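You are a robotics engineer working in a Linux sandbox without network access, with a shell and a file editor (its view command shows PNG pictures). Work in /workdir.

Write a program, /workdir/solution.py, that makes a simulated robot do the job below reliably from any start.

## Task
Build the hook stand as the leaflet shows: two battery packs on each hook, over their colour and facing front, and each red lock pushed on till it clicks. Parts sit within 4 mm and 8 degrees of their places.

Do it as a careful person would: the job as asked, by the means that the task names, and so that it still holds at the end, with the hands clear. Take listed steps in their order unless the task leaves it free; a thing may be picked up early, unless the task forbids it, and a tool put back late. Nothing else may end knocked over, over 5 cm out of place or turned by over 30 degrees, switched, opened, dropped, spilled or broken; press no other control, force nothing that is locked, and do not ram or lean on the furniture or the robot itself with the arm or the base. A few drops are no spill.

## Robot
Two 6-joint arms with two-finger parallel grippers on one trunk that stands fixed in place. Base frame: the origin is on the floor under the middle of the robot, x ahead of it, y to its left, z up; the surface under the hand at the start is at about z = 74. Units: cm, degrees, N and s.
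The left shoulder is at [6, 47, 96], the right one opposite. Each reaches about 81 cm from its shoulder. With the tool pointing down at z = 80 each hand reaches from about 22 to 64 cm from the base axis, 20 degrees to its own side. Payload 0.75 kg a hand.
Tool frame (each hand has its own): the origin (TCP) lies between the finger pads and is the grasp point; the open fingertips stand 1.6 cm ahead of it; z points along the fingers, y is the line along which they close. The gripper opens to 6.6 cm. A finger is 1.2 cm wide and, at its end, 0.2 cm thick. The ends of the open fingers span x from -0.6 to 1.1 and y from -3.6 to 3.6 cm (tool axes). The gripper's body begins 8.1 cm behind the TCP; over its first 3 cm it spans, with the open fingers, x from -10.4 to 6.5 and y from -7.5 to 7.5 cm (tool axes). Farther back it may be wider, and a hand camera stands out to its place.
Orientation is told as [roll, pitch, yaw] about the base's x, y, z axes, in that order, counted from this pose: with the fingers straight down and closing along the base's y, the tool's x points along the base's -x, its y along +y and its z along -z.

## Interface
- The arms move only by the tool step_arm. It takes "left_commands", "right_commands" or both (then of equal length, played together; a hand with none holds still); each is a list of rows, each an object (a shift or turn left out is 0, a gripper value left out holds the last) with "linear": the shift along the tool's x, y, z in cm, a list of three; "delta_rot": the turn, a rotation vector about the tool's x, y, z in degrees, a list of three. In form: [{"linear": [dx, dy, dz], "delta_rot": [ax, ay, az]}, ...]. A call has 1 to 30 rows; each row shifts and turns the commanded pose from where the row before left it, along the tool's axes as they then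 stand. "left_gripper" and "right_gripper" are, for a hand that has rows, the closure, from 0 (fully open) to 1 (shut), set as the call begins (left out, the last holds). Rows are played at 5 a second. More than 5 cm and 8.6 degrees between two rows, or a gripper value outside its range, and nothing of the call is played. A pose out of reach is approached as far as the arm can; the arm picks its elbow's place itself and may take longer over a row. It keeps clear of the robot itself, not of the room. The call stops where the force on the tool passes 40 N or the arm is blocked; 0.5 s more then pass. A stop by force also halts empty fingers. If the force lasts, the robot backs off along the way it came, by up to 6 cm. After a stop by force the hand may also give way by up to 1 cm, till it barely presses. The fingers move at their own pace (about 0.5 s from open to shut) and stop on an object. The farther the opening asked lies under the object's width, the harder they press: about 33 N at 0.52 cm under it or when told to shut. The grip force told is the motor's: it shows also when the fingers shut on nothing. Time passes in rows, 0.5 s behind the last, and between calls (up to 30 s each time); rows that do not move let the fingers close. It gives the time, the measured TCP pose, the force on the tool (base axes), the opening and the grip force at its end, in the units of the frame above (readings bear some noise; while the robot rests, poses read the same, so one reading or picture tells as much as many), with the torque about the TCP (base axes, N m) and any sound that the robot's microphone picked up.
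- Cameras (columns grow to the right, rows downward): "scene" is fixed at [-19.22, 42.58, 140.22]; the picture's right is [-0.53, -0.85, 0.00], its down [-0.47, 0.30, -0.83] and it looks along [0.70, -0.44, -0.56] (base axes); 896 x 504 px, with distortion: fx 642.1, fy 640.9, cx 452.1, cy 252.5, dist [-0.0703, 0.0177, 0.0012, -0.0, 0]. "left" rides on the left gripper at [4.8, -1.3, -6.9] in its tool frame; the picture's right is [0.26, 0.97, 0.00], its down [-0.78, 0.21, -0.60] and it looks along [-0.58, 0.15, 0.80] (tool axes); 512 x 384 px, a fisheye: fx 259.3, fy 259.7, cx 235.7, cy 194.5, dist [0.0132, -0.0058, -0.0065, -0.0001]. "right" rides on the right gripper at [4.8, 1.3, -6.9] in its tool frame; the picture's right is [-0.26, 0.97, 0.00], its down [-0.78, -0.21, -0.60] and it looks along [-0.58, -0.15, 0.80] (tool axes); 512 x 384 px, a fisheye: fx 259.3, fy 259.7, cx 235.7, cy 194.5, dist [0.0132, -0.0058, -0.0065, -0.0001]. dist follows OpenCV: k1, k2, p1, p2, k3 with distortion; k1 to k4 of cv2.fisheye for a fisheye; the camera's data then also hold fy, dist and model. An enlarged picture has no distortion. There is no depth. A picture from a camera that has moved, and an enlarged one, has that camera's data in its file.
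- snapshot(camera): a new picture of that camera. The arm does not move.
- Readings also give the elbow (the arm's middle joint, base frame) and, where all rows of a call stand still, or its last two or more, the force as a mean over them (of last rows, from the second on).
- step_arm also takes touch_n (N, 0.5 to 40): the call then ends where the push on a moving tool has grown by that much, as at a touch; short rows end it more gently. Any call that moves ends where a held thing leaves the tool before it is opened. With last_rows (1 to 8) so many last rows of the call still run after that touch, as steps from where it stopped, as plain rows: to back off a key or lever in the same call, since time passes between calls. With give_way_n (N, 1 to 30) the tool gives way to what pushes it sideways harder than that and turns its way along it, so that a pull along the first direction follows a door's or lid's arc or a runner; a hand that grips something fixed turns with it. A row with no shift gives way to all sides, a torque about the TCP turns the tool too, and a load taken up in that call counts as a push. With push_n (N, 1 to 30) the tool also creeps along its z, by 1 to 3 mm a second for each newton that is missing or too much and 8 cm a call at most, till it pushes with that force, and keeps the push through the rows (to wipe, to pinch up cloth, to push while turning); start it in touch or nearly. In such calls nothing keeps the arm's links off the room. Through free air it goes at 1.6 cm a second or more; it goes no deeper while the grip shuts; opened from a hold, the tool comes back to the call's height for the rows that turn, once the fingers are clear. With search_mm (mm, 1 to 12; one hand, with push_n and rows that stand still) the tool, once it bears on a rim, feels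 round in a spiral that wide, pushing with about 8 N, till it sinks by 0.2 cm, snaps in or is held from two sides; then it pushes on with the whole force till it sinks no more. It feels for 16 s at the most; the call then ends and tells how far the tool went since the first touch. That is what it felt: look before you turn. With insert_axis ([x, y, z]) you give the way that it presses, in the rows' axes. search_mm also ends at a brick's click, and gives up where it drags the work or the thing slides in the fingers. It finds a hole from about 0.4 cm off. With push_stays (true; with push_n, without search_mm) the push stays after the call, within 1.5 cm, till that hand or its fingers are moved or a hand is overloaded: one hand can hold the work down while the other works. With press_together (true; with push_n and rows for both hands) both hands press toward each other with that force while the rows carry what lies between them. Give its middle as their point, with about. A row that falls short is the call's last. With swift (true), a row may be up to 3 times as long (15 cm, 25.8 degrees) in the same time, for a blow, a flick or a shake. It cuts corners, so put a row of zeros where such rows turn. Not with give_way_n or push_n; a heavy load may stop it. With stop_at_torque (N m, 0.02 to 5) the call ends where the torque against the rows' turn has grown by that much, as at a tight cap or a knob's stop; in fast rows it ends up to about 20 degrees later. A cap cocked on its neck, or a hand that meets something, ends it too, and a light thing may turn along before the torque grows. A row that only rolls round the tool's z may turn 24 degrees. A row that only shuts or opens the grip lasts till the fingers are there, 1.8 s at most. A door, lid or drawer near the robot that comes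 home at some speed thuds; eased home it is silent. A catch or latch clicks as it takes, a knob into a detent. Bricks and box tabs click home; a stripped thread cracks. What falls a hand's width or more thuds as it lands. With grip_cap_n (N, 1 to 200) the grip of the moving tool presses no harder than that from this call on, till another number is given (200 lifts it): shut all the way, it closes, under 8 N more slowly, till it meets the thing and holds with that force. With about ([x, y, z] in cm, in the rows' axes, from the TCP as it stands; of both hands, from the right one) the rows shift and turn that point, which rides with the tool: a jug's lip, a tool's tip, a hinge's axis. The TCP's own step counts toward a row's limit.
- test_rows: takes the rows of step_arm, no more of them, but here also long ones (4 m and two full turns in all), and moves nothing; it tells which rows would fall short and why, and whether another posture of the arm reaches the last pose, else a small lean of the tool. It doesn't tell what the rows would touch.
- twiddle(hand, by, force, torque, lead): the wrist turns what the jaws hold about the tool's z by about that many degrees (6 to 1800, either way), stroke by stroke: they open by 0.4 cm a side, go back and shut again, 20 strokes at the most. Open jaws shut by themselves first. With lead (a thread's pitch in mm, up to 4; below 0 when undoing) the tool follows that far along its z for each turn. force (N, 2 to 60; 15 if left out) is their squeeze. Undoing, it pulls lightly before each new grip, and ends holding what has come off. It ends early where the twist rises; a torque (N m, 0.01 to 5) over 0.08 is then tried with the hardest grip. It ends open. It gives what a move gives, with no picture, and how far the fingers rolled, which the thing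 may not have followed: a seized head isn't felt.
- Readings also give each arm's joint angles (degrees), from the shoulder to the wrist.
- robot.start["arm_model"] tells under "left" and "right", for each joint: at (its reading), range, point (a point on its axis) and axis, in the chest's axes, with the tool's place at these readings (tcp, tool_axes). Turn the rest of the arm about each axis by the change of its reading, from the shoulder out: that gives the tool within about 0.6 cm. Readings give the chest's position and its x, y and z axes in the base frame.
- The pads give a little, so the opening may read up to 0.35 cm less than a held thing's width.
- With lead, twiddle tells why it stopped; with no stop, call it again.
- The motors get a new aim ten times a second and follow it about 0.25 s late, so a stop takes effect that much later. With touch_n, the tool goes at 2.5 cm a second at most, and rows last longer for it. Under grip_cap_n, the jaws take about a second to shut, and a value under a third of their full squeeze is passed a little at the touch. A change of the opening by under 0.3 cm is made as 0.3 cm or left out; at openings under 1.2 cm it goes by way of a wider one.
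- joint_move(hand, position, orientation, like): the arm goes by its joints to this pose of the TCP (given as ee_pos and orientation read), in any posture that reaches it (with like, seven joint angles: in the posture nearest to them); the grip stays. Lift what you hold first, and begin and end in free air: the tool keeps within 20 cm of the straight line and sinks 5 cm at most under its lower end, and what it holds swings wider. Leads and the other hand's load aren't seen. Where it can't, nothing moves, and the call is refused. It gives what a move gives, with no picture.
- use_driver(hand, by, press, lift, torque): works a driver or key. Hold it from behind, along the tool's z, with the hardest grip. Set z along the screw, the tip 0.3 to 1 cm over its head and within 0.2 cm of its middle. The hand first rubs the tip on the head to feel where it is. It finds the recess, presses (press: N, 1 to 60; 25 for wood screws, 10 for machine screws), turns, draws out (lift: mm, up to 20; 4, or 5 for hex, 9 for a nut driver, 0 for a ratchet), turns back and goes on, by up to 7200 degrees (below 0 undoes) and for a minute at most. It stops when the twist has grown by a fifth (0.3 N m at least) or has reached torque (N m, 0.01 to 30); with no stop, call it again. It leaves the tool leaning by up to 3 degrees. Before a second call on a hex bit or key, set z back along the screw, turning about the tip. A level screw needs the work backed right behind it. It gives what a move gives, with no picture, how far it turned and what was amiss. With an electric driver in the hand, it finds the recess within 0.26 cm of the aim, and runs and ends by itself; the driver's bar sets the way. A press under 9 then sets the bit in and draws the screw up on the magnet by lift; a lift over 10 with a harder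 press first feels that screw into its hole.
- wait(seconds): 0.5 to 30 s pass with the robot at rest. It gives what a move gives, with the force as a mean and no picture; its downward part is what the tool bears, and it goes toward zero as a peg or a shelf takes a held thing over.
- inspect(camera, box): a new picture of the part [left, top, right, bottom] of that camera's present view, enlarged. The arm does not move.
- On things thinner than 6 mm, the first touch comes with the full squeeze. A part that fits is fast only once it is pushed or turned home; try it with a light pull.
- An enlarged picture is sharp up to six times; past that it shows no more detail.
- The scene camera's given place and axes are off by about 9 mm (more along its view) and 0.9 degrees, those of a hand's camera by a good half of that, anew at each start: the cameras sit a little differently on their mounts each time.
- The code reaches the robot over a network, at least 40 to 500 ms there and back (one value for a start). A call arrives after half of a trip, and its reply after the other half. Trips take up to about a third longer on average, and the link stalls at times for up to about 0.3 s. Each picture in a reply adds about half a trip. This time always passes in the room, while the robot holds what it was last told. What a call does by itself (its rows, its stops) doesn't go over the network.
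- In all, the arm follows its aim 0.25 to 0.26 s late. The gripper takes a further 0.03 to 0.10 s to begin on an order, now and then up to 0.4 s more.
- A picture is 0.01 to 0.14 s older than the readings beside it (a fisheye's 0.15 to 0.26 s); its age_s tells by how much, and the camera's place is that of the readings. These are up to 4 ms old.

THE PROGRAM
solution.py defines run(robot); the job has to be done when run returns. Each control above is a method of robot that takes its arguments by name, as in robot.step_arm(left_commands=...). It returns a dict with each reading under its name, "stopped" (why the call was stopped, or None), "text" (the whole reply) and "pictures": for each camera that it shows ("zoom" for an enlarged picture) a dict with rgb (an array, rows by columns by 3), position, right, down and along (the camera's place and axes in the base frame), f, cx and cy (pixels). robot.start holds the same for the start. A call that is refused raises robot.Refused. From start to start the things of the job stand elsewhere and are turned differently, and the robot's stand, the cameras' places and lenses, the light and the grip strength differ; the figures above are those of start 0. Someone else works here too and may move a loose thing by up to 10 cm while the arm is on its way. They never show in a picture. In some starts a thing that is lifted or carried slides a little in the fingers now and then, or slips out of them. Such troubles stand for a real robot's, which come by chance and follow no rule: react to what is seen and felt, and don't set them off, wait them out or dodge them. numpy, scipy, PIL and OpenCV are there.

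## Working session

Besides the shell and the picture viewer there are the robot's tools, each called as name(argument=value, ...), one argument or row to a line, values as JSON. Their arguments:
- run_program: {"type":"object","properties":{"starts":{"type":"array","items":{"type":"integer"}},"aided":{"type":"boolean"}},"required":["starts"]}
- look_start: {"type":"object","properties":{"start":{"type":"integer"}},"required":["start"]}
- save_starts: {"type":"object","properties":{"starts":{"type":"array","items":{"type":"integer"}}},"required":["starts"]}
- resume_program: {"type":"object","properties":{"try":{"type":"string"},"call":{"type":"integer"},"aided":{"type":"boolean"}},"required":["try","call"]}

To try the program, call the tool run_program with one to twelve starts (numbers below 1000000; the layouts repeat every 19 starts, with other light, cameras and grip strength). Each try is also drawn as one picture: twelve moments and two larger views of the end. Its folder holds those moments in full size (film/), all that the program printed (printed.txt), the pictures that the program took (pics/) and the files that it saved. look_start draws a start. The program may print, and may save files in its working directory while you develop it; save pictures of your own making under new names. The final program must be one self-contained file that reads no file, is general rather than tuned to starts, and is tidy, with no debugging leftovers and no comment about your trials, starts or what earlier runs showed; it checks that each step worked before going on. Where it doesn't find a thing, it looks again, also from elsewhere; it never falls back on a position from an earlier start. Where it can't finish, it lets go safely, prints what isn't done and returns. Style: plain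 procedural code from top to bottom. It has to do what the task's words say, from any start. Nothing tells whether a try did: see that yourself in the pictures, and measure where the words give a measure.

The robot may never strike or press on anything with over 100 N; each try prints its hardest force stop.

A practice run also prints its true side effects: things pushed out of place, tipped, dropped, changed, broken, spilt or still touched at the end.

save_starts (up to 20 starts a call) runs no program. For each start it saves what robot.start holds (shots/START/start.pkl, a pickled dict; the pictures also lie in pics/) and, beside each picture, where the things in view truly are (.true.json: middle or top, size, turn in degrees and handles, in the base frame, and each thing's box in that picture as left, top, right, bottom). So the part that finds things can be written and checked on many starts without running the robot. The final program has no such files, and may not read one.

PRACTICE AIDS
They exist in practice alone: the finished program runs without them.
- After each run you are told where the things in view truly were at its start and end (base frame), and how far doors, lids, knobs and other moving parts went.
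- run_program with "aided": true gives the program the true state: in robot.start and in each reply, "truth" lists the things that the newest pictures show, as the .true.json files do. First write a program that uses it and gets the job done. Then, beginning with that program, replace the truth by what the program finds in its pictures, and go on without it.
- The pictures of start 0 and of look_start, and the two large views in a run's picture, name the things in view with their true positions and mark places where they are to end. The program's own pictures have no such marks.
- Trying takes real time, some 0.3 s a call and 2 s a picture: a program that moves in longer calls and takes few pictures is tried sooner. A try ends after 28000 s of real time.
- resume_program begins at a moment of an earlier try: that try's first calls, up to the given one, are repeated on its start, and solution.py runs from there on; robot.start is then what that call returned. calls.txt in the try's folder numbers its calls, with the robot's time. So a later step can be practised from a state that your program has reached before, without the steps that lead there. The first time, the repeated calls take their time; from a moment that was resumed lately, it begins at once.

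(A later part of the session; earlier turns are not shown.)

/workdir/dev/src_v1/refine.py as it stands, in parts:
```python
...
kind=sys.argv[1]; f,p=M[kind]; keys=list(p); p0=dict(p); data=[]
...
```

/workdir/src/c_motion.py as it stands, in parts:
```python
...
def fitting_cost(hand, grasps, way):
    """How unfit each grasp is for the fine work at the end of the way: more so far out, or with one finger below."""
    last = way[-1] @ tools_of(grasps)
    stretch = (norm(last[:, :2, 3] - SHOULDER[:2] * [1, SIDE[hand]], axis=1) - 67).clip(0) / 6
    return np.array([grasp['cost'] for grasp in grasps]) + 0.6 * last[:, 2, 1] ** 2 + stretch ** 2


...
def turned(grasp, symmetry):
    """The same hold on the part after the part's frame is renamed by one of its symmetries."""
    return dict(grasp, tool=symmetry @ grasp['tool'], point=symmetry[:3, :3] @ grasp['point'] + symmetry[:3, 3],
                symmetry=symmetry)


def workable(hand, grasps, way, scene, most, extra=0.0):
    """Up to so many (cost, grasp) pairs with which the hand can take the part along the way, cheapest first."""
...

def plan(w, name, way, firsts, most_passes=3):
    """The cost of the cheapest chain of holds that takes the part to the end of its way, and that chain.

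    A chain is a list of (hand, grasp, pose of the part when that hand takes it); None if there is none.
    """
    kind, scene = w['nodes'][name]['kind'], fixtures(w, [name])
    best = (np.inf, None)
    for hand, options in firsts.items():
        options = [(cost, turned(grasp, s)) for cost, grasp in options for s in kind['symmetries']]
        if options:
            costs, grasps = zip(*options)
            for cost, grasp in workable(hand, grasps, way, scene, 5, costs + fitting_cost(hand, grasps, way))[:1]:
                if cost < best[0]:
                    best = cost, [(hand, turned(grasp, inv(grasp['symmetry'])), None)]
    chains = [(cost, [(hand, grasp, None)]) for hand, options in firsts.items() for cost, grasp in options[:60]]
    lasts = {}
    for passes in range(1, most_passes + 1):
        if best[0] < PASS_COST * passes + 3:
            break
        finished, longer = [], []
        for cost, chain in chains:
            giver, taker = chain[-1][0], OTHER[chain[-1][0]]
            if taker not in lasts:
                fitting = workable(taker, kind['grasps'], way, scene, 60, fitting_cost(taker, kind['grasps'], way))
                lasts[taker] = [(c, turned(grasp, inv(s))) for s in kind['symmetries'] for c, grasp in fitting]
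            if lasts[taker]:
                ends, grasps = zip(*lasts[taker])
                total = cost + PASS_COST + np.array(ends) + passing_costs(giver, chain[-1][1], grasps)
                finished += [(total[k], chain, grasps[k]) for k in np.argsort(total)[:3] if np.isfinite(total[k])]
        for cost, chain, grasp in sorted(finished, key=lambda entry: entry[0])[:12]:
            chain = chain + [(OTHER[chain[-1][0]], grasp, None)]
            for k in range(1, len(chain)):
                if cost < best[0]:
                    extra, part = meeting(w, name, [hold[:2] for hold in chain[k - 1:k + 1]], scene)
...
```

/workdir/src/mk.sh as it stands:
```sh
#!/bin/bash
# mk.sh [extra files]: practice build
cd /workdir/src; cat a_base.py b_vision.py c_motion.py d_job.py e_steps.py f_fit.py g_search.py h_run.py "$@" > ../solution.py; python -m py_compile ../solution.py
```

```bash
cd /workdir/src; python - <<'E'
s=open('c_motion.py').read()
s=s.replace('''for hand, options in firsts.items() for cost, grasp in options[:60]]
    lasts = {}
''','''for hand, options in firsts.items() for cost, grasp in options]
    lasts = {}
''')
s=s.replace('''                fitting = workable(taker, kind['grasps'], way, scene, 60, fitting_cost(taker, kind['grasps'], way))
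                lasts[taker] = [(c, turned(grasp, inv(s))) for s in kind['symmetries'] for c, grasp in fitting]
''','''                lasts[taker] = last_holds(taker, kind, way, scene)
''')
s=s.replace('''def plan(w, name, way, firsts, most_passes=3):''','''def last_holds(hand, kind, way, scene):
    """(cost, grasp) pairs with which the hand can take a part along its way, in any of its symmetric turns."""
    options = {}
    for cost, grasp in workable(hand, kind['grasps'], way, scene, 200, fitting_cost(hand, kind['grasps'], way)):
        for symmetry in kind['symmetries']:
            alike = turned(grasp, inv(symmetry))
            options.setdefault(tuple(alike['tool'].round(1).ravel()), (cost, alike))
    return list(options.values())


def plan(w, name, way, firsts, most_passes=3):''')
open('c_motion.py','w').write(s)
E
./mk.sh dbg.py; (M=7 OMP_NUM_THREADS=1 python /tmp/t2.py bar,hook,pack,lock 9 8 18 3 1 14 15 > /tmp/o1.txt 2>&1 &  M=7 OMP_NUM_THREADS=1 python /tmp/t2.py bar,hook,pack,lock 0 2 4 5 7 10 11 > /tmp/o2.txt 2>&1; wait); cat /tmp/o1.txt /tmp/o2.txt; cat mock.py
```

```text
layout 9 (30.8, 0)
layout 8 (40.8, -10)
  orange pack 2  0.4s cost 7.0  l pt[0,1.8,2.8] z[0,-0.7,-0.7] y[1,0,0] > r pt[0,0,-1.7] z[1,0,-0.3] y[0,1,0] @[44,1,85]
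  green pack 2   2.3s cost 8.1 DARING(inf) risk 1.2 l pt[0,1.8,2.8] z[0,-0.7,-0.7] y[1,0,0] > r pt[0,0,-1.7] z[1,0,-0.3] y[0,1,0] @[44,1,85]
layout 18 (45.8, 5)
  crossbar       0.4s cost 7.7  r pt[0,-7.4,1.4] z[0,0.5,-0.9] y[1,0,0] > l pt[0,0,1.6] z[1,-0.3,0] y[0,0,1] @[51,-4,84]
  hook 1         3.1s cost 10.0  r pt[-7.4,0,-1.4] z[0.6,0.6,-0.6] y[0,0.7,0.7] > l pt[-2.6,0,-1.5] z[0.4,-0.8,-0.3] y[0,0.4,0.9] @[54,6,84]
  hook 2         4.1s cost 8.3  r pt[-7.4,0,-1.4] z[0.6,0.6,-0.6] y[0,0.7,0.7]
  green pack 2   1.7s cost 8.4 DARING(inf) risk 1.5 l pt[0,1.8,2.8] z[0,-0.7,-0.7] y[1,0,0] > r pt[0,0,-1.7] z[1,0,-0.3] y[0,1,0] @[42,4,85]
  lock 1         2.8s cost 10.2  r pt[0,0,0] z[0,0,-1] y[1,0,0] > l pt[-0.1,0,0] z[0.6,0,0.8] y[0,1,0] @[42,-7,86]
layout 3 (40.8, -5)
  green pack 2   2.8s cost 8.1 DARING(inf) risk 1.2 l pt[0,1.8,2.8] z[0,-0.7,-0.7] y[1,0,0] > r pt[0,0,-1.7] z[1,0,-0.3] y[0,1,0] @[44,6,85]
layout 1 (35.8, 10)
  hook 1         4.9s cost 8.3  r pt[-7.4,0,-1.4] z[0.6,-0.6,-0.6] y[0,0.7,0.7] > l pt[-2.6,0,-1.5] z[0.2,0.4,-0.9] y[0,0.9,0.4] @[38,3,84]
  lock 1         5.1s cost 10.0  r pt[0,0,0] z[0,0,-1] y[1,0,0] > l pt[-0.1,0,0] z[-0.2,0,1] y[0,1,0] @[32,-2,86]
layout 14 (30.8, -10)
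  orange pack 1  0.1s cost 7.7  l pt[0,0,0] z[0.7,0,-0.7] y[0,1,0]
layout 15 (30.8, 5)
layout 0 (35.8, -5)
layout 2 (40.8, 0)
  crossbar       0.6s cost 7.5  r pt[0,-7.4,1.4] z[0,0.5,-0.9] y[1,0,0] > l pt[0,0,1.6] z[1,-0.3,0] y[0,0,1] @[35,3,84]
  hook 1         0.3s cost 7.4  r pt[-7.4,0,-1.4] z[0.6,0.6,-0.6] y[0,0.7,0.7]
  green pack 2   0.4s cost 7.1  l pt[0,1.8,2.8] z[0,-0.7,-0.7] y[1,0,0] > r pt[0,0,-1.7] z[1,0,-0.3] y[0,1,0] @[44,11,85]
layout 4 (35.8, 0)
layout 5 (40.8, 5)
  hook 1         4.3s cost 8.8  r pt[-4.2,0,-1.5] z[0,0.4,-0.9] y[0,0.9,0.4] > l pt[-7.4,0,-1.4] z[1,0,-0.3] y[0,1,0] @[43,-1,84]
  lock 1         1.7s cost 9.0  r pt[-0.1,0,0] z[0.7,0,-0.7] y[0,1,0]
layout 7 (35.8, 5)
  hook 1         5.1s cost 8.3  r pt[-7.4,0,-1.4] z[0.6,0.6,-0.6] y[0,0.7,0.7]
layout 10 (40.8, 10)
  hook 1         3.9s cost 9.9  r pt[-7.4,0,-1.4] z[0.7,0.3,-0.6] y[0,0.9,0.4] > l pt[-4.2,0,-1.5] z[0.2,-0.9,-0.4] y[0,0.4,0.9] @[36,4,84]
  hook 2         5.3s cost 8.7  r pt[-4.2,0,-1.5] z[0,0.4,-0.9] y[0,0.9,0.4] > l pt[-7.4,0,-1.4] z[1,0,-0.3] y[0,1,0] @[44,-7,83]
  green pack 2   0.4s cost 7.0  l pt[0,-1.8,2.8] z[0,-0.5,-0.9] y[1,0,0] > r pt[0,0,0] z[1,0,-0.3] y[0,1,0] @[37,-3,84]
  lock 1         4.5s cost 10.0  r pt[0,0,0] z[0,0,-1] y[1,0,0] > l pt[-0.1,0,0] z[-0.2,0,1] y[0,1,0] @[37,-2,86]
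layout 11 (30.8, -5)
"""mock.py LAYOUT [events]: smoke test of solution.py on a kinematic mock (run in a scratch dir). events: drop:NAME nudge:NAME slide:NAME gone:NAME"""
import sys, os, pickle, shutil, numpy as np, cv2
L=int(sys.argv[1]); EV=[e.replace('_',' ').split(':') for e in sys.argv[2:]]
d='/workdir/runs/mock_start%d'%L; shutil.rmtree(d,ignore_errors=True); os.makedirs(d); os.chdir(d)
G={'__name__':'sol'}; exec(compile(open('/workdir/solution.py').read(),'/workdir/solution.py','exec'),G); globals().update({k:v for k,v in G.items() if k not in('__name__','print','sys')})
XY={0:(35.8,-5),1:(35.8,10),2:(40.8,0),3:(40.8,-5),4:(35.8,0),5:(40.8,5),6:(35.8,0),7:(35.8,5),8:(40.8,-10),9:(30.8,0),10:(40.8,10),11:(30.8,-5),12:(30.8,-5),13:(40.8,-5),14:(30.8,-10),15:(30.8,5),16:(40.8,0),17:(30.8,0),18:(45.8,5)}
BAR={1:(35.8,4.4,0),3:(38.7,-15.8,3),4:(31.7,-14.9,7),6:(31.7,-12.1,-9),7:(33.3,-.2,-4),10:(37.6,2.3,5),18:(41.6,-3.5,-7),9:(61.3,-9.4,1),8:(33.5,-18.5,-11),13:(33.4,3.1,-10)}
rng=np.random.default_rng(L); COL=np.array(list(COLOURS.values()),np.float32)
class Mock:
    class Refused(Exception): pass
    def __init__(s):
        s.start=pickle.load(open('/workdir/shots/%d/start.pkl'%L,'rb')); s.w=w=start_world(s); N=w['nodes']; x,y=XY[L]; N['kit']['T']=pose((x+20,y,74.8)); s.heard=''
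        if L in BAR:
            bx,by,a=BAR[L]; T=pose((bx,by,74.0 if L==9 else 74.8),(0,0,a))
            if L in(8,13): T=pose((bx,by,74.8),(0,0,a))@pose(turn=(0,90,0))@pose((0,0,-1.55))
            N['crossbar']['T']=inv(N['kit']['T'])@T
        s.aim={h:N[h]['tool'] for h in SIDE}
    def reply(s,stopped=None):
        r={'stopped':stopped,'text':'','heard':s.heard}; s.heard=''
        for h in SIDE:
            a=s.w['nodes'][h]; T=a['tool']; r.update({h+'_ee_pos':T[:3,3].tolist(),h+'_orientation':Rotation.from_matrix(T[:3,:3]@TOOL_DOWN).as_euler('xyz',degrees=True).tolist(),h+'_gripper_width':a['width'],h+'_joint angles':np.insert(a['q'],2,0),h+'_mean force':[0,0,0],h+'_contact_force':[0,0,0]})
        return r
    def move(s,h,T):
        s.aim[h]=T; q=inverse(h,T); a=s.w['nodes'][h]; q=q+SAG*gravity_torque(h,q); e=q-a['q']; band=DEAD_BAND+.07*np.abs(gravity_torque(h,q)); a['q']=a['q']+np.sign(e)*np.maximum(np.abs(e)-band,0); a['tool']=forward(h,a['q'])
    def joint_move(s,hand,position,orientation,like):
        s.move(hand,tool_reading({hand+'_ee_pos':position,hand+'_orientation':orientation},hand)); return s.reply()
    def set(s,n,parent,T): s.w['nodes'][n].update(T=inv(where(s.w,parent))@T,parent=parent)
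    def fall(s,n,keep=False):
        w=s.w; T=where(w,n); sh=w['nodes'][n]['shape']; R,A=resting_turns(sh); sc=scenery(thing_bodies(w,[n]))
        for k in range(500):
            p=where(w,n,'kit')[:3,3]*[1,1,0]+np.r_[rng.normal(size=2)*(2+k/20),0]; p[0]=max(p[0],-21)
            O=pose((0,0,-carry(T,sh['points'])[:,2].min()))@pose(-T[:3,3]*[1,1,0])@T if keep else spin('z',rng.uniform(0,360))@R[rng.choice(len(A),p=A/A.sum())]
            for z in (0,.6):
                C=where(w,'kit')@pose(p+[0,0,z])@O; c=clearance(sc,carry(pose((0,0,.1))@C,sh['points'])[None])[0]
                if 0.05<c<.15: s.set(n,'kit',C); return
    def event(s,kind,n):
        if [kind,n] in EV: EV.remove([kind,n]); print('EVENT',kind,n); return True
    def step_arm(s,**k):
        h='left' if 'left_commands' in k else 'right'; w=s.w; a=w['nodes'][h]; rows=k[h+'_commands']; assert 0<len(rows)<=30; load=held_by(w,h)
        if h+'_gripper' in k:
            op=6.6*(1-k[h+'_gripper']); a['width']=op
            if load and op>0.1:
                base,goal=STEPS[load]; s.set(load,base,where(w,load))
                if distance_from_home(w,load)<.5: w['nodes'][load]['T']=goal
                else: s.fall(load,True)
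            elif op<.1:
                T=where(w,h)
                for n in list(STEPS)[::-1]:
                    sc=scenery([b for b in thing_bodies(w) if b[0]==n]); P=box((0,.35,.7),0,np.linspace(.4,1.55,12)); t=[]
                    for sg in(1,-1):
                        eye=carry(T,np.array([(.35,sg*300,1.)]))[0]; t.append(np.min(cast(sc,eye,(carry(T,P)-eye)/300)[0]))
                    if np.isfinite(t[0]) and max(abs(300-t[0]),abs(300-t[1]))<3.4:
                        a['width']=600-t[0]-t[1]-.05; s.set(n,h,T@pose((0,-(t[1]-t[0])/2,0))@inv(T)@where(w,n)); break
        for i,r in enumerate(rows):
            lin,rot=r.get('linear',(0,0,0)),r.get('delta_rot',(0,0,0)); assert norm(lin)<=5 and norm(rot)<=8.6
            s.move(h,s.aim[h]@pose(lin,rot)); load=held_by(w,h)
            if load and i==5 and norm(lin)>1.5:
                if s.event('slide',load): w['nodes'][load]['T']=pose((.35,0,1),(0,35,0))@pose((-.35,0,-1))@w['nodes'][load]['T']
                if s.event('drop',load): s.fall(load); a['width']=0; return s.reply('the held thing left the tool')
                if s.event('gone',load): s.set(load,'kit',pose((0,0,0))); a['width']=0; return s.reply('the held thing left the tool')
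            if i==3 and not load:
                for kind,n in list(EV):
                    if kind=='nudge' and norm((where(w,n)-where(w,h))[:3,3])<(22 if n=='stand' else 12) and (n!='stand' or w['nodes']['hook 1']['parent']=='crossbar') and s.event(kind,n):
                        if n=='stand': w['nodes'][n]['T']=pose((-5,2,0),(0,0,8))@w['nodes'][n]['T']
                        else: s.fall(n,True)
        if any(r for r in rows):
            pts=carry(where(w,h),hand_points(h,a['width'])[0]); c=clearance(scenery(thing_bodies(w,[load])),pts[None])[0]
            if c<-.3: print('TOUCH',h,round(c,2),G.get('DBG',{}).get('calls'))
        return s.reply()
    def inspect(s,camera,box):
        lens=s.start['pictures'][camera]; assert box[2]>box[0] and box[3]>box[1],box
        B=np.array([(box[0],(box[1]+box[3])/2),(box[2],(box[1]+box[3])/2),((box[0]+box[2])/2,box[1]),((box[0]+box[2])/2,box[3])]); n=(B-[lens['cx'],lens['cy']])/lens['f']
        if camera!='scene': r=norm(n,axis=1,keepdims=True)+1e-9; n=n/r*np.tan(r.clip(0,1.13))
        W,H=(896,506) if camera=='scene' else (512,512); f=min(W/np.ptp(n[:,0]),H/np.ptp(n[:,1])); c=np.array([W,H])/2-f*(n.min(0)+n.max(0))/2
        cam=where(s.w,camera+' camera'); Z=np.full((H,W),np.inf,np.float32); im=np.full((H,W,3),.35,np.float32); u=((np.arange(W)-c[0])/f).astype(np.float32); v=((np.arange(H)-c[1])/f).astype(np.float32)
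        for name,sh,T in all_bodies(s.w):
            M=inv(cam)@T; PL=(sh['planes']@inv(M)).astype(np.float32)
            for k,C in enumerate(carry(M,sh['corners'])):
                if C[:,2].max()<.5: continue
                lo,hi=np.zeros(2,int),np.array([W,H])
                if C[:,2].min()>.3: p=C[:,:2]/C[:,2:]*f+c; lo,hi=np.clip(p.min(0),0,hi).astype(int),np.clip(p.max(0)+2,0,hi).astype(int)
                if (hi<=lo).any(): continue
                sl=np.s_[lo[1]:hi[1],lo[0]:hi[0]]; en=np.zeros(Z[sl].shape,np.float32); lv=en+1e9; shade=en.copy()
                for p in np.unique(PL[k],axis=0):
                    sp=p[0]*u[None,lo[0]:hi[0]]+p[1]*v[lo[1]:hi[1],None]+p[2]+1e-9; t=-p[3]/sp; m=(sp<0)&(t>en); en[m]=t[m]; shade[m]=.8+.2*(cam[:3,:3]@p[:3])@(-.4,.3,.85); lv=np.where(sp>0,np.minimum(lv,t),lv)
                m=(en>0)&(en<lv)&(en<Z[sl]); Z[sl][m]=en[m]; col=COL[sh['material'][k]]
                if name in SIDE: col=COL[MATERIALS.index('black')]
                if 'pack' in name: col=COL[sh['material'][0]]
                im[sl][m]=shade[m][:,None]*col
                if 'pack' in name and k==0:
                    X=carry(inv(M),np.stack(np.broadcast_arrays(u[None,lo[0]:hi[0]]*en,v[lo[1]:hi[1],None]*en,en),-1)); im[sl][m&(X[...,0]>.12)&(abs(X[...,1])<2.3)&(abs(X[...,2]-2.2)<.6)]=.7
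        im=cv2.GaussianBlur(im,(0,0),.7)+rng.normal(0,.005,im.shape)
        r=s.reply(); r['pictures']={'zoom':{'rgb':(im.clip(0,1)*255).astype(np.uint8),'f':f,'cx':c[0]+.25,'cy':c[1]+.25}}; return r
m=Mock()
def press(w,hand,T,force):
    if force[0]>15: w['heard']+='snap'
    return G['play'](w,hand,[inverse(hand,T)],free=False)
G['press']=press
G['run'](m)
print('truly off:',[n for n in STEPS if m.w['nodes'][n]['parent']!=STEPS[n][0]][:3],'unused',EV)
```

```bash
cd /workdir; (OMP_NUM_THREADS=1 timeout 560 python src/mock.py 9 > /tmp/m9.txt 2>&1 & OMP_NUM_THREADS=1 timeout 560 python src/mock.py 8 drop:green_pack_2 > /tmp/m8.txt 2>&1; wait); tail -n 12 /tmp/m9.txt /tmp/m8.txt; grep -h -E "SETBACK|identify|patch|DARING" runs/mock_start9/log.txt runs/mock_start8/log.txt | cut -c1-220
```

```text
==> /tmp/m9.txt <==
The hook stand is built. [c1007 p524 225s cpu156]
truly off: [] unused []

==> /tmp/m8.txt <==
EVENT drop green pack 2
The hook stand is built. [c1111 p567 279s cpu210]
truly off: [] unused []
   patch 0 2 0.33 [ 34.81   9.81 173.19   9.33  -8.21   0.5 ] 2 [c31 p12 7s cpu6]
   identify crossbar 5.4 0.90 5.4 0.90 ev 0.94 [-161.43   -1.32  -76.65    9.47   -7.82    1.53]
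SETBACK the crossbar is not where it was thought to be [c40 p16 13s cpu12] [6.6, 0.0]
   patch 0 2 0.56 [ -0.02 101.92  -0.68   9.05  -9.18   0.99] 2 [c47 p19 15s cpu13]
   identify crossbar 6.8 0.99 6.8 0.99 ev 0.98 [   0.92   -0.74 -179.14   10.5    -9.34   -0.71]
plan crossbar 4.8 r pt[0,8.3,2] z[0,-0.3,-1] y[1,0,0] width 1.70 DARING 1.5 [c50 p21 20s cpu18]
plan crossbar 1.8 r pt[0,8.3,2] z[-0.2,-0.3,-0.9] y[1,0,0.2] width 1.17 DARING 1.5 [c66 p28 22s cpu19]
   patch 0 2 0.82 [  8.56  86.93  -8.72 -28.71  -7.84  -0.22] 1 [c31 p12 7s cpu6]
   identify crossbar 6.3 0.99 6.3 0.99 ev 0.99 [  8.63  89.54  -8.62 -28.81  -8.19  -0.03]
plan green pack 2 8.9 l pt[0,1.8,2.8] z[0,-0.7,-0.7] y[1,0,0] > r pt[0,0,-1.7] z[1,0,-0.3] y[0,1,0] @[44,1,85] width 3.56 DARING 1.2 [c702 p380 170s cpu125]
plan green pack 2 8.2 l pt[0,1.8,2.8] z[0.2,-0.7,-0.7] y[1,0.1,0.1] > r pt[0,-1.8,2.8] z[0,1,-0.3] y[1,0,0] @[36,2,83] width 0.44 DARING 1.2 [c719 p387 175s cpu129]
SETBACK the left arm stopped: the held thing left the tool [c721 p387 175s cpu129] [0, 6.6]
   patch 0 2 0.65 [ -32.35 -111.46  -31.27    2.66   21.08    1.93] 1 [c729 p392 179s cpu132]
   identify green pack 2 5.0 0.99 5.0 0.99 ev 0.98 [ 32.03  -9.22 145.12   1.4   22.45   4.24]
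```

```bash
cd /workdir
cp -r src dev/src_v2
```

```text
(no output)
```

run_program(
  starts=[47,46,39,56,48,41],
  aided=true,
)

```text
start 47: the program ran to its end; ended at 624 s after 364 calls; force stops 0; side effects: none; picture: runs/023_start47/film.png
truly, at the start (base frame, cm): notched crossbar middle [61.3, -9.4, 75.5], turned -89.0 degrees; display hook middle [50.3, -22.2, 79.5], turned -90.0 degrees; battery pack middle [54.3, 39.5, 79.5], turned -90.0 degrees; battery pack middle [43.3, 22.3, 79.5], turned -90.0 degrees; display hook middle [50.3, -28.0, 79.5], turned -90.0 degrees; battery pack middle [54.3, 30.9, 79.5], turned -90.0 degrees; battery pack middle [32.3, 39.5, 79.5], turned -90.0 degrees; display hook middle [50.3, -33.8, 79.5], turned -90.0 degrees; battery pack middle [43.3, 30.9, 79.5], turned -90.0 degrees; battery pack middle [32.3, 22.3, 79.5], turned -90.0 degrees; display hook middle [50.3, -39.6, 79.5], turned -90.0 degrees; battery pack middle [54.3, 22.3, 79.5], turned -90.0 degrees; battery pack middle [43.3, 39.5, 79.5], turned -90.0 degrees; stop lock middle [37.3, -22.2, 75.7], turned -90.0 degrees; stop lock middle [37.3, -28.0, 75.7], turned -90.0 degrees; stop lock middle [37.3, -33.8, 75.7], turned -90.0 degrees
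truly, at the end (base frame, cm): notched crossbar middle [49.8, -0.8, 92.0], turned -92.0 degrees; display hook middle [46.2, 10.4, 91.3], turned -92.0 degrees; battery pack middle [54.3, 39.5, 79.5], turned -90.0 degrees; battery pack middle [43.3, 22.3, 79.5], turned -90.0 degrees; display hook middle [45.9, 3.2, 91.8], turned -92.0 degrees; battery pack middle [54.3, 30.9, 79.5], turned -90.0 degrees; battery pack middle [32.3, 39.5, 79.5], turned -90.0 degrees; display hook middle [32.8, 2.2, 76.0], turned 135.0 degrees; battery pack middle [43.3, 30.9, 79.5], turned -90.0 degrees; battery pack middle [32.3, 22.3, 79.5], turned -90.0 degrees; display hook middle [50.3, -39.6, 79.4], turned -90.0 degrees; battery pack middle [54.3, 22.3, 79.5], turned -90.0 degrees; battery pack middle [43.3, 39.5, 79.5], turned -90.0 degrees; stop lock middle [37.3, -22.2, 75.7], turned -90.0 degrees; stop lock middle [37.3, -28.0, 75.7], turned -90.0 degrees; stop lock middle [37.3, -33.8, 75.7], turned -90.0 degrees
Not done: crossbar, hook 3, hook 4, teal pack 1, orange pack 1, purple pack 1, green pack 1, teal pack 2, orange pack 2, purple pack 2, green pack 2, lock 1, lock 2, lock 3, lock 4 (the hook 3 is nowhere to be seen). [c364 p196 510s cpu108]

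start 46: the program ran to its end; ended at 1527 s after 957 calls; force stops 0; side effects: none; picture: runs/023_start46/film.png
truly, at the start (base frame, cm): notched crossbar middle [33.5, -18.5, 74.8], turned -101.0 degrees; display hook middle [60.3, -32.2, 79.5], turned -90.0 degrees; battery pack middle [64.3, 29.5, 79.5], turned -90.0 degrees; battery pack middle [53.3, 12.3, 79.5], turned -90.0 degrees; display hook middle [60.3, -38.0, 79.5], turned -90.0 degrees; battery pack middle [64.3, 20.9, 79.5], turned -90.0 degrees; battery pack middle [42.3, 29.5, 79.5], turned -90.0 degrees; display hook middle [60.3, -43.8, 79.5], turned -90.0 degrees; battery pack middle [53.3, 20.9, 79.5], turned -90.0 degrees; battery pack middle [42.3, 12.3, 79.5], turned -90.0 degrees; display hook middle [60.3, -49.6, 79.5], turned -90.0 degrees; battery pack middle [64.3, 12.3, 79.5], turned -90.0 degrees; battery pack middle [53.3, 29.5, 79.5], turned -90.0 degrees; stop lock middle [47.3, -32.2, 75.7], turned -90.0 degrees; stop lock middle [47.3, -38.0, 75.7], turned -90.0 degrees; stop lock middle [47.3, -43.8, 75.7], turned -90.0 degrees
truly, at the end (base frame, cm): notched crossbar middle [60.3, -10.0, 90.9], turned 90.0 degrees; display hook middle [56.2, 1.2, 90.9], turned -90.0 degrees; battery pack middle [54.9, 1.2, 86.4], turned -90.0 degrees; battery pack middle [57.3, 1.2, 86.4], turned -90.0 degrees; display hook middle [56.2, -6.2, 90.9], turned -90.0 degrees; battery pack middle [54.9, -6.2, 86.4], turned -90.0 degrees; battery pack middle [57.4, -6.2, 86.4], turned -90.0 degrees; display hook middle [56.2, -13.6, 90.9], turned -90.0 degrees; battery pack middle [54.9, -13.6, 86.4], turned -90.0 degrees; battery pack middle [57.3, -13.6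, 86.4], turned -90.0 degrees; display hook middle [56.2, -21.2, 90.9], turned -90.0 degrees; battery pack middle [64.3, 12.5, 79.5], turned -89.0 degrees; battery pack middle [57.3, -21.2, 86.4], turned -90.0 degrees; stop lock middle [47.3, -32.2, 75.7], turned -90.0 degrees; stop lock middle [47.3, -38.0, 75.7], turned -90.0 degrees; stop lock middle [47.3, -43.8, 75.7], turned -90.0 degrees
Not done: green pack 2, lock 1, lock 2, lock 3, lock 4 (the green pack 2 jams). [c957 p493 1222s cpu263]

start 39: the program ran to its end; ended at 3197 s after 1732 calls; force stops 1, the hardest at 53 N; side effects: none; picture: runs/023_start39/film.png
truly, at the start (base frame, cm): notched crossbar middle [35.8, 4.4, 76.3], turned -90.0 degrees; display hook middle [55.2, -12.2, 79.4], turned -90.0 degrees; battery pack middle [59.3, 49.5, 79.5], turned -90.0 degrees; battery pack middle [48.3, 32.3, 79.5], turned -90.0 degrees; display hook middle [55.3, -18.0, 79.5], turned -90.0 degrees; battery pack middle [59.3, 40.9, 79.5], turned -90.0 degrees; battery pack middle [37.3, 49.5, 79.5], turned -90.0 degrees; display hook middle [55.2, -23.8, 79.4], turned -90.0 degrees; battery pack middle [48.3, 40.9, 79.5], turned -90.0 degrees; battery pack middle [37.3, 32.3, 79.5], turned -90.0 degrees; display hook middle [55.3, -29.6, 79.5], turned -90.0 degrees; battery pack middle [59.3, 32.3, 79.5], turned -90.0 degrees; battery pack middle [48.3, 49.5, 79.5], turned -90.0 degrees; stop lock middle [42.3, -12.2, 75.7], turned -90.0 degrees; stop lock middle [42.3, -18.0, 75.7], turned -90.0 degrees; stop lock middle [42.3, -23.8, 75.7], turned -90.0 degrees
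truly, at the end (base frame, cm): notched crossbar middle [56.6, 9.7, 90.9], turned -87.0 degrees; display hook middle [51.9, 20.5, 90.9], turned -87.0 degrees; battery pack middle [50.5, 20.4, 86.4], turned -87.0 degrees; battery pack middle [52.9, 20.6, 86.4], turned -87.0 degrees; display hook middle [52.3, 13.2, 90.9], turned -87.0 degrees; battery pack middle [51.1, 13.1, 86.4], turned -87.0 degrees; battery pack middle [53.3, 13.2, 86.4], turned -87.0 degrees; display hook middle [52.7, 5.9, 90.9], turned -87.0 degrees; battery pack middle [51.4, 5.8, 86.4], turned -87.0 degrees; battery pack middle [53.9, 6.0, 86.4], turned -87.0 degrees; display hook middle [53.2, -1.7, 90.9], turned -87.0 degrees; battery pack middle [51.8, -1.8, 86.4], turned -85.0 degrees; battery pack middle [54.3, -1.6, 86.4], turned -86.0 degrees; stop lock middle [47.1, 20.2, 90.2], turned 93.0 degrees; stop lock middle [47.6, 12.9, 90.2], turned -86.0 degrees; stop lock middle [48.0, 5.6, 90.2], turned -87.0 degrees
Not done: hook 4, lock 4 (the hook 4 is not where it was thought to be). [c1732 p875 2324s cpu489]

start 56: the program ran to its end; ended at 1658 s after 1048 calls; force stops 0; side effects: none; picture: runs/023_start56/film.png
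truly, at the start (base frame, cm): notched crossbar middle [41.6, -3.5, 76.3], turned -97.0 degrees; display hook middle [65.3, -17.2, 79.5], turned -90.0 degrees; battery pack middle [69.3, 44.5, 79.5], turned -90.0 degrees; battery pack middle [58.3, 27.3, 79.5], turned -90.0 degrees; display hook middle [65.3, -23.0, 79.5], turned -90.0 degrees; battery pack middle [69.3, 35.9, 79.5], turned -90.0 degrees; battery pack middle [47.3, 44.5, 79.5], turned -90.0 degrees; display hook middle [65.3, -28.8, 79.5], turned -90.0 degrees; battery pack middle [58.3, 35.9, 79.5], turned -90.0 degrees; battery pack middle [47.3, 27.3, 79.5], turned -90.0 degrees; display hook middle [65.3, -34.6, 79.5], turned -90.0 degrees; battery pack middle [69.3, 27.3, 79.5], turned -90.0 degrees; battery pack middle [58.3, 44.5, 79.5], turned -90.0 degrees; stop lock middle [52.3, -17.2, 75.7], turned -90.0 degrees; stop lock middle [52.3, -23.0, 75.7], turned -90.0 degrees; stop lock middle [52.3, -28.8, 75.7], turned -90.0 degrees
truly, at the end (base frame, cm): notched crossbar middle [65.3, 5.1, 90.9], turned -90.0 degrees; display hook middle [61.2, 16.2, 90.9], turned -90.0 degrees; battery pack middle [59.9, 16.2, 86.4], turned -90.0 degrees; battery pack middle [62.4, 16.2, 86.4], turned -90.0 degrees; display hook middle [61.3, 8.9, 90.9], turned -90.0 degrees; battery pack middle [60.0, 8.9, 86.4], turned -90.0 degrees; battery pack middle [62.3, 8.9, 86.4], turned -90.0 degrees; display hook middle [61.3, 1.5, 90.9], turned -90.0 degrees; battery pack middle [59.9, 1.5, 86.4], turned -90.0 degrees; battery pack middle [62.5, 1.5, 86.4], turned -90.0 degrees; display hook middle [61.3, -6.0, 90.9], turned -90.0 degrees; battery pack middle [69.1, 26.7, 79.5], turned -90.0 degrees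; battery pack middle [62.4, -6.0, 86.4], turned -90.0 degrees; stop lock middle [52.3, -17.2, 75.7], turned -90.0 degrees; stop lock middle [52.3, -23.0, 75.7], turned -90.0 degrees; stop lock middle [52.3, -28.8, 75.7], turned -90.0 degrees
Not done: green pack 2, lock 1, lock 2, lock 3, lock 4 (the green pack 2 jams). [c1048 p525 1311s cpu261]

start 48: the program ran to its end; ended at 1933 s after 1114 calls; force stops 0; side effects: none; picture: runs/023_start48/film.png
truly, at the start (base frame, cm): notched crossbar middle [37.6, 2.3, 76.3], turned 95.0 degrees; display hook middle [60.3, -12.2, 79.5], turned -90.0 degrees; battery pack middle [64.3, 49.5, 79.5], turned -90.0 degrees; battery pack middle [53.3, 32.3, 79.5], turned -90.0 degrees; display hook middle [60.3, -18.0, 79.5], turned -90.0 degrees; battery pack middle [64.3, 40.9, 79.5], turned -90.0 degrees; battery pack middle [42.3, 49.5, 79.5], turned -90.0 degrees; display hook middle [60.3, -23.8, 79.5], turned -90.0 degrees; battery pack middle [53.3, 40.9, 79.5], turned -90.0 degrees; battery pack middle [42.3, 32.3, 79.5], turned -90.0 degrees; display hook middle [60.3, -29.6, 79.5], turned -90.0 degrees; battery pack middle [64.3, 32.3, 79.5], turned -90.0 degrees; battery pack middle [53.3, 49.5, 79.5], turned -90.0 degrees; stop lock middle [47.3, -12.2, 75.7], turned -90.0 degrees; stop lock middle [47.3, -18.0, 75.7], turned -90.0 degrees; stop lock middle [47.3, -23.8, 75.7], turned -90.0 degrees
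truly, at the end (base frame, cm): notched crossbar middle [60.5, 10.1, 90.9], turned 90.0 degrees; display hook middle [56.5, 21.2, 90.9], turned -90.0 degrees; battery pack middle [55.1, 21.2, 86.4], turned -90.0 degrees; battery pack middle [57.6, 21.2, 86.4], turned -90.0 degrees; display hook middle [56.5, 13.9, 90.9], turned -90.0 degrees; battery pack middle [55.1, 13.9, 86.4], turned -90.0 degrees; battery pack middle [57.6, 13.9, 86.4], turned -90.0 degrees; display hook middle [56.5, 6.5, 90.9], turned -90.0 degrees; battery pack middle [55.2, 6.5, 86.4], turned -90.0 degrees; battery pack middle [57.5, 6.5, 86.4], turned -90.0 degrees; display hook middle [56.5, -1.1, 90.9], turned -90.0 degrees; battery pack middle [55.0, -1.2, 86.4], turned -90.0 degrees; battery pack middle [57.5, -1.1, 86.4], turned -90.0 degrees; stop lock middle [51.7, 21.2, 90.2], turned 90.0 degrees; stop lock middle [51.7, 13.9, 90.2], turned -90.0 degrees; stop lock middle [51.7, 6.5, 90.2], turned -90.0 degrees
The hook stand is built. [c1114 p554 1431s cpu206]

start 41: the program ran to its end; ended at 3142 s after 1486 calls; force stops 0; side effects: hk lock0 on the floor; picture: runs/023_start41/film.png
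truly, at the start (base frame, cm): notched crossbar middle [38.7, -15.8, 76.3], turned 93.0 degrees; display hook middle [60.3, -27.2, 79.5], turned -90.0 degrees; battery pack middle [64.3, 34.5, 79.5], turned -90.0 degrees; battery pack middle [53.3, 17.3, 79.5], turned -90.0 degrees; display hook middle [60.3, -33.0, 79.5], turned -90.0 degrees; battery pack middle [64.3, 25.9, 79.5], turned -90.0 degrees; battery pack middle [42.3, 34.5, 79.5], turned -90.0 degrees; display hook middle [60.3, -38.8, 79.5], turned -90.0 degrees; battery pack middle [53.3, 25.9, 79.5], turned -90.0 degrees; battery pack middle [42.3, 17.3, 79.5], turned -90.0 degrees; display hook middle [60.3, -44.6, 79.5], turned -90.0 degrees; battery pack middle [64.3, 17.3, 79.5], turned -90.0 degrees; battery pack middle [53.3, 34.5, 79.5], turned -90.0 degrees; stop lock middle [47.3, -27.2, 75.7], turned -90.0 degrees; stop lock middle [47.3, -33.0, 75.7], turned -90.0 degrees; stop lock middle [47.3, -38.8, 75.7], turned -90.0 degrees
truly, at the end (base frame, cm): notched crossbar middle [60.5, -4.9, 90.9], turned 90.0 degrees; display hook middle [56.5, 6.3, 90.9], turned -90.0 degrees; battery pack middle [55.5, 6.3, 86.4], turned -91.0 degrees; battery pack middle [57.8, 6.3, 86.4], turned 89.0 degrees; display hook middle [56.4, -1.2, 90.9], turned -90.0 degrees; battery pack middle [55.0, -1.2, 86.4], turned -90.0 degrees; battery pack middle [57.5, -1.2, 86.4], turned -90.0 degrees; display hook middle [56.4, -8.5, 90.9], turned -90.0 degrees; battery pack middle [55.0, -8.5, 86.4], turned -90.0 degrees; battery pack middle [57.5, -8.5, 86.4], turned -90.0 degrees; display hook middle [56.4, -15.9, 90.9], turned -90.0 degrees; battery pack middle [55.1, -15.9, 86.4], turned -89.0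 degrees; battery pack middle [57.4, -15.9, 86.4], turned -91.0 degrees; stop lock middle [23.6, -5.1, 1.0], turned -50.0 degrees; stop lock middle [47.4, -33.0, 75.7], turned -90.0 degrees; stop lock middle [47.4, -38.8, 75.7], turned -90.0 degrees
Not done: lock 1, lock 2, lock 3, lock 4 (the lock 1 is nowhere to be seen). [c1486 p802 2355s cpu435]
```

```bash
cd /workdir
cut -c1-200 runs/023_start47/log.txt | head -90
```

```text
== survey [c28 p10 38s cpu6]
search crossbar [c28 p10 38s cpu6]
   patch 0 2 0.27 [-49.57 -20.58  -3.89   6.35 -10.66  16.41] 1 [c31 p12 43s cpu8]
   identify crossbar 0.7 0.65 1.0 0.72 ev 0.14 [  0.44 -23.44   1.34  10.84 -10.2    0.23]
   patch 1 2 0.18 [-147.34   -9.37  -98.42   10.09   -8.55    1.77] 0 [c39 p16 57s cpu12]
   patch 2 2 0.69 [ -1.2  127.98   2.22   8.91  -9.72   3.2 ] 1 [c42 p18 61s cpu14]
   identify crossbar 4.7 0.96 4.7 0.96 ev 0.83 [   1.33    0.35 -178.56   10.47   -9.37   -0.63]
found crossbar on kit at [61.77 -9.27 75.67] x [-1. -0. -0.] z [-0.  0.  1.] ('err', array([0.47, 0.13, 0.17]), -89.0, 0) [c46 p20 69s cpu17]
plan crossbar inf NONE  [c46 p20 69s cpu17]
plan crossbar 4.6 r pt[0,8.3,2] z[0,-0.3,-1] y[1,0,0] width 6.60 DARING 1.5 [c46 p20 70s cpu18]
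plan crossbar 1.7 r pt[0,8.3,2] z[0,-0.4,-0.9] y[1,0,0] width 0.96 DARING 1.5 [c61 p27 87s cpu20]
   jump crossbar p28 [-22.96  -0.53  -0.04   0.05  -1.54  -3.06] 0.87
   jump crossbar p31 [-20.24  -0.14  -0.42   0.08  -1.35  -2.68] 0.91
   jump crossbar p34 [-20.49  -0.71   0.25   0.03  -1.45  -2.75] 0.93
   jump crossbar p37 [-20.17   0.92   0.21  -0.07  -1.48  -2.69] 0.90
entered [ 0.06 -0.44  2.69 -0.03 -2.42 -8.38]
   jump stand p40 [-0.    0.02  0.45  0.19  0.16 -0.  ] 0.95
SETBACK the crossbar is not where it was thought to be [c90 p42 130s cpu26] [6.6, 0.99]
== setback crossbar [c90 p42 130s cpu26]
search crossbar [c94 p43 141s cpu27]
   patch 0 3 0.49 [-50.89  38.45 -61.62 -11.77 -43.28  18.76] 1 [c99 p46 149s cpu28]
   identify crossbar 6.6 0.88 6.6 0.88 ev 0.85 [-86.73 -99.77  52.58 -11.07 -42.5   22.17]
found crossbar on right at [ 38.71 -42.49  96.  ] x [-0.1  1.   0. ] z [-0.8 -0.1 -0.5] ('err', array([0.21, 0.01, 0.  ]), -171.0, 123) [c103 p49 160s cpu35]
plan crossbar 5.9 r pt[0,-8.3,2] z[0,0.9,0.3] y[1,0,0] > l pt[0,0,1.4] z[0,-0.5,-0.9] y[1,0,0] @[31,-10,83] width 0.99 DARING 1.5 [c103 p49 161s cpu35]
plan crossbar 1.2 l pt[0,0,1.4] z[0,-0.5,-0.9] y[1,0,0] width 0.96 [c123 p58 191s cpu39]
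entered [-0.02  0.02 -0.19 -0.03  0.02 -0.12]
placed [ 0.29 -0.02  0.04  0.01  0.01  0.  ]
final [ 0.01  0.04  0.04  0.01  0.02 -0.03] 0.93
== crossbar [c152 p76 218s cpu42]
plan hook 1 2.7 r pt[-4.2,0,-1.5] z[0.7,0.3,-0.6] y[0,0.9,0.4] width 4.29 [c152 p76 219s cpu43]
plan hook 1 2.3 r pt[-4.2,0,-1.5] z[0.7,0.3,-0.6] y[0,0.9,0.4] width 0.33 [c168 p83 236s cpu46]
entered [ 0.01 -0.01  0.3  -0.01 -0.01  0.3 ]
placed [ 0.4   0.23  0.16  0.06 -0.04  0.02]
final [-0.02  0.17 -0.23  0.02 -0.05  0.03] 0.78
== hook 1 [c203 p101 278s cpu55]
plan hook 2 1.2 r pt[-4.2,0,-1.5] z[0.7,0,-0.7] y[0,1,0] width 3.73 [c203 p101 279s cpu55]
plan hook 2 1.0 r pt[-4.2,0,-1.5] z[0.7,0,-0.7] y[0,1,0] width 0.26 [c219 p108 295s cpu57]
entered [0.06 0.04 0.11 0.06 0.04 0.12]
placed [ 0.17 -0.51  0.01  0.06  0.08  0.04]
final [ 0.01  0.26 -0.21  0.01  0.08  0.03] 0.79
== hook 2 [c250 p126 328s cpu62]
plan hook 3 0.4 r pt[-2.6,0,-1.5] z[0.4,0,-0.9] y[0,1,0] width 3.70 [c250 p126 328s cpu63]
   jump hook 3 p127 [-0.18 -2.4  -0.29 -0.05  0.02 -0.08] 0.75
plan hook 3 0.1 r pt[-2.6,0,-1.5] z[0.4,0,-0.9] y[0,1,0] width 0.30 [c267 p133 347s cpu67]
entered [-0.03  0.08  0.38 -0.03  0.08  0.39]
   jump hook 3 p146 [ 1.82 -6.81 -0.68 -0.22 -0.06  0.38] 0.80
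placed [ 1.73 -7.31 -0.62 -0.24  0.11  1.22]
placed [ 0.19 -4.41 -0.28 -0.13  0.15  1.02]
placed [ 0.43 -2.88 -0.16 -0.07  0.16  0.8 ]
SETBACK the right arm cannot go straight there [c298 p154 392s cpu75] [4.26, 0.3]
== setback hook 3 [c298 p154 392s cpu75]
search crossbar [c303 p156 404s cpu76]
   patch 0 2 0.52 [-0.99 10.1  -2.21 -1.34 -0.87 16.59] 2 [c306 p158 408s cpu77]
   identify crossbar 6.1 0.91 6.1 0.91 ev 0.88 [-4.14 -1.29 -2.06 -0.93 -0.91 15.74]
found crossbar on kit at [50.32 -0.86 91.86] x [ 1. -0.  0.] z [-0.   0.1  1. ] ('err', array([ 0.52, -0.06, -0.14]), -92.0, 4) [c309 p160 415s cpu80]
search hook 3 [c309 p160 415s cpu80]
   patch 0 3 0.72 [ 53.33 -84.02 -93.73 -17.34 -51.67  23.78] 1 [c313 p163 422s cpu81]
   patch 0 3 0.71 [  42.96   -1.39 -157.63  -19.5   -45.62   26.  ] 1 [c319 p168 431s cpu85]
   identify hook 3 0.1 0.51 2.5 0.66 ev 0.57 [  69.39   27.37 -150.74  -20.17  -45.38   27.11]
SETBACK the hook 3 is nowhere to be seen [c323 p171 439s cpu91] [4.26, 0.33]
== setback hook 3 [c323 p171 439s cpu91]
search hook 3 [c327 p173 448s cpu91]
   patch 0 3 0.71 [  29.26   77.42 -135.78  -19.61  -46.41   26.45] 1 [c331 p176 454s cpu92]
   patch 0 3 0.78 [ 21.96 -63.45 -52.68 -17.15 -51.84  24.37] 1 [c339 p182 467s cpu98]
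SETBACK the hook 3 is nowhere to be seen [c341 p184 471s cpu100] [4.26, 0.33]
== setback hook 3 [c341 p184 471s cpu100]
search hook 3 [c345 p186 479s cpu100]
   patch 0 3 0.74 [  53.54 -107.48  -96.91  -17.13  -51.14   23.39] 1 [c349 p189 485s cpu102]
   patch 0 3 0.73 [  64.88 -110.65  -92.62  -16.85  -51.67   22.66] 1 [c355 p194 494s cpu105]
SETBACK the hook 3 is nowhere to be seen [c357 p196 498s cpu108] [4.26, 0.33]
== setback hook 3 [c357 p196 498s cpu108]
```

```bash
cd /workdir; cat src/dbg.py | sed -n 1,132p
```

```text
# ================================================================ practice harness
import pickle, time, os, sys
np.set_printoptions(precision=2, suppress=True, linewidth=200)
DBG = {'calls': 0, 'pic': 0, 'log': [], 't0': time.time(), 'wait': 0.0, 'truth': None, 'clock': 0}


say = print


def print(*a):
    if os.path.basename(sys.argv[0]) in ('view.py', 'refine.py') or sys.argv[0].startswith('/tmp/t'): say(*a)
    else:
        with open('log.txt', 'a') as f: say(*a, file=f)


class Spy:
    def __init__(s, robot):
        s.robot = robot; s.start = robot.start; s.Refused = robot.Refused

    def __getattr__(s, name):
        def call(**kw):
            t = time.time()
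            try:
                r = getattr(s.robot, name)(**kw)
            finally:
                DBG['calls'] += 1; DBG['wait'] += time.time() - t
            if r.get('truth'): DBG['truth'] = r['truth']
            DBG['clock'] = r.get('clock', DBG['clock']); DBG['last'] = r
            odd = [l for l in r.get('text', '').split('\n') if l.strip() and not l.startswith(('clock', 'left_', 'right_', 'chest', 'right joints', 'left joints'))]
            if odd and name != 'inspect' or r.get('stopped'): print('   [call %d %s]' % (DBG['calls'], name), r.get('stopped'), odd, [k for k in r if not k.startswith(('clock', 'left', 'right', 'chest', 'text', 'stopped', 'pictures'))])
            return r
        return call


def stamp(): return '[c%d p%d %.0fs cpu%.0f]' % (DBG['calls'], DBG['pic'], time.time() - DBG['t0'], time.time() - DBG['t0'] - DBG['wait'])


def bare(w):
    nodes = {n: {k: (v['name'] if k == 'kind' else v) for k, v in node.items() if k not in ('shape', 'lens')} for n, node in w['nodes'].items()}
    return pickle.loads(pickle.dumps(dict({k: v for k, v in w.items() if k != 'robot'}, nodes=nodes)))


def restore(w, saved):
    for k, v in saved.items():
        if k != 'nodes': w[k] = v
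    for n, node in saved['nodes'].items():
        w['nodes'][n].pop('lost', None); w['nodes'][n].update({k: v for k, v in node.items() if k != 'kind'})


def checkpoint(w, tag):
    pickle.dump((DBG['calls'], DBG['pic'], bare(w), {n: v['lens'] for n, v in w['nodes'].items() if 'lens' in v}, tag), open('ck_%04d.pkl' % DBG['calls'], 'wb')); print('==', tag, stamp())
    pickle.dump(DBG['events'], open('events.pkl', 'wb'))
    if not os.path.exists('start.pkl'): pickle.dump({k: v for k, v in w['robot'].start.items()}, open('start.pkl', 'wb'))


_take_picture, _measure = take_picture, measure


def take_picture(w, eye, points=None):
    picture = _take_picture(w, eye, points); DBG['pic'] += 1; picture['n'] = DBG['pic']
    zoom = DBG['last']['pictures']['zoom']
    small = {k: v for k, v in picture.items() if k != 'image'}; small['jpg'] = cv2.imencode('.jpg', zoom['rgb'], [1, 95, cv2.IMWRITE_JPEG_SAMPLING_FACTOR, cv2.IMWRITE_JPEG_SAMPLING_FACTOR_444])[1]
    state = bare(w); state['P'] = state['P'].astype(np.float64)
    os.makedirs('st', exist_ok=True); pickle.dump((small, state, DBG['calls'], DBG['truth']), open('st/%03d.pkl' % DBG['pic'], 'wb'))
    return picture


def measure(w, pictures, names, *a, **k):
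    r = _measure(w, pictures, names, *a, **k)
    if r and 'jumped' in r: print('   jump', names[0], 'p%s' % pictures[0].get('n'), r['twist'][0], '%.2f' % r['support'])
    if r: DBG['log'].append('%s%s %d %.2f (%.1f,%.2f,s%.0f)' % (names[0].replace(' pack ', '').replace(' ', ''), '+' * (len(names) > 1) + '!JUMP' * ('jumped' in r), r['points'], r['support'], norm(r['twist'][0, :3]), norm(r['twist'][0, 3:]), r['surprise']))
    return r


_observe = observe


def observe(w, pictures, *a, **k):
    s = _observe(w, pictures, *a, **k)
    if 'robot' in w and isinstance(w['robot'], Spy):
        open('fits.txt', 'a').write('p%s %s: %s\n' % (pictures[0].get('n'), ''.join(p['camera'][0] for p in pictures), '; '.join(DBG['log']))); DBG['log'].clear()
    return s


DBG['events'], DBG['depth'] = [], 0


def recorded(name):
    inner = globals()[name]

    def slim(v):
        if isinstance(v, list) and v and isinstance(v[0], dict) and 'image' in v[0]: return ('pictures', [p['n'] for p in v])
        if isinstance(v, dict) and 'left_ee_pos' in v: return {k: x for k, x in v.items() if k not in ('pictures', 'truth', 'text')}
        return v

    def outer(w, *a, **k):
        if not DBG['depth'] and isinstance(w.get('robot'), Spy): DBG['events'].append((name, pickle.loads(pickle.dumps([slim(v) for v in a])), k))
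        DBG['depth'] += 1
        try:
            return inner(w, *a, **k)
        finally:
            DBG['depth'] -= 1
    globals()[name] = outer


for _name in ('take_readings', 'loosen', 'put', 'attach', 'rename_frame', 'observe', 'measure', 'clamp', 'seat', 'may_have_slid'): recorded(_name)


_play = play
DBG['plays'] = []


def play(w, hand, path, *a, **k):
    arm = w['nodes'][hand]; before = arm['q'].copy(); aim0 = inverse(hand, arm['aim']); zero = arm['zero'].copy()
    r = _play(w, hand, path, *a, **k)
    DBG['plays'].append(dict(hand=hand, call=DBG['calls'], before=before, aim0=aim0, aim=inverse(hand, arm['aim']), path=np.array(path) - zero, after=arm['q'].copy(), free=k.get('free', True), load=held_by(w, hand), force=r[hand + '_contact_force']))
    if len(DBG['plays']) % 5 == 0: pickle.dump(DBG['plays'], open('plays.pkl', 'wb'))
    return r


def resumed(robot, path):
    class Fake: start = pickle.load(open('/workdir/shots/0/start.pkl', 'rb'))
    w = start_world(Fake); DBG['calls'], DBG['pic'], state, lenses, tag = pickle.load(open(path, 'rb')); restore(w, state)
    for n, lens in lenses.items(): w['nodes'][n]['lens'] = lens
    w['robot'] = Spy(robot); take_readings(w, robot.start)
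    return w, tag


_plan = plan
```

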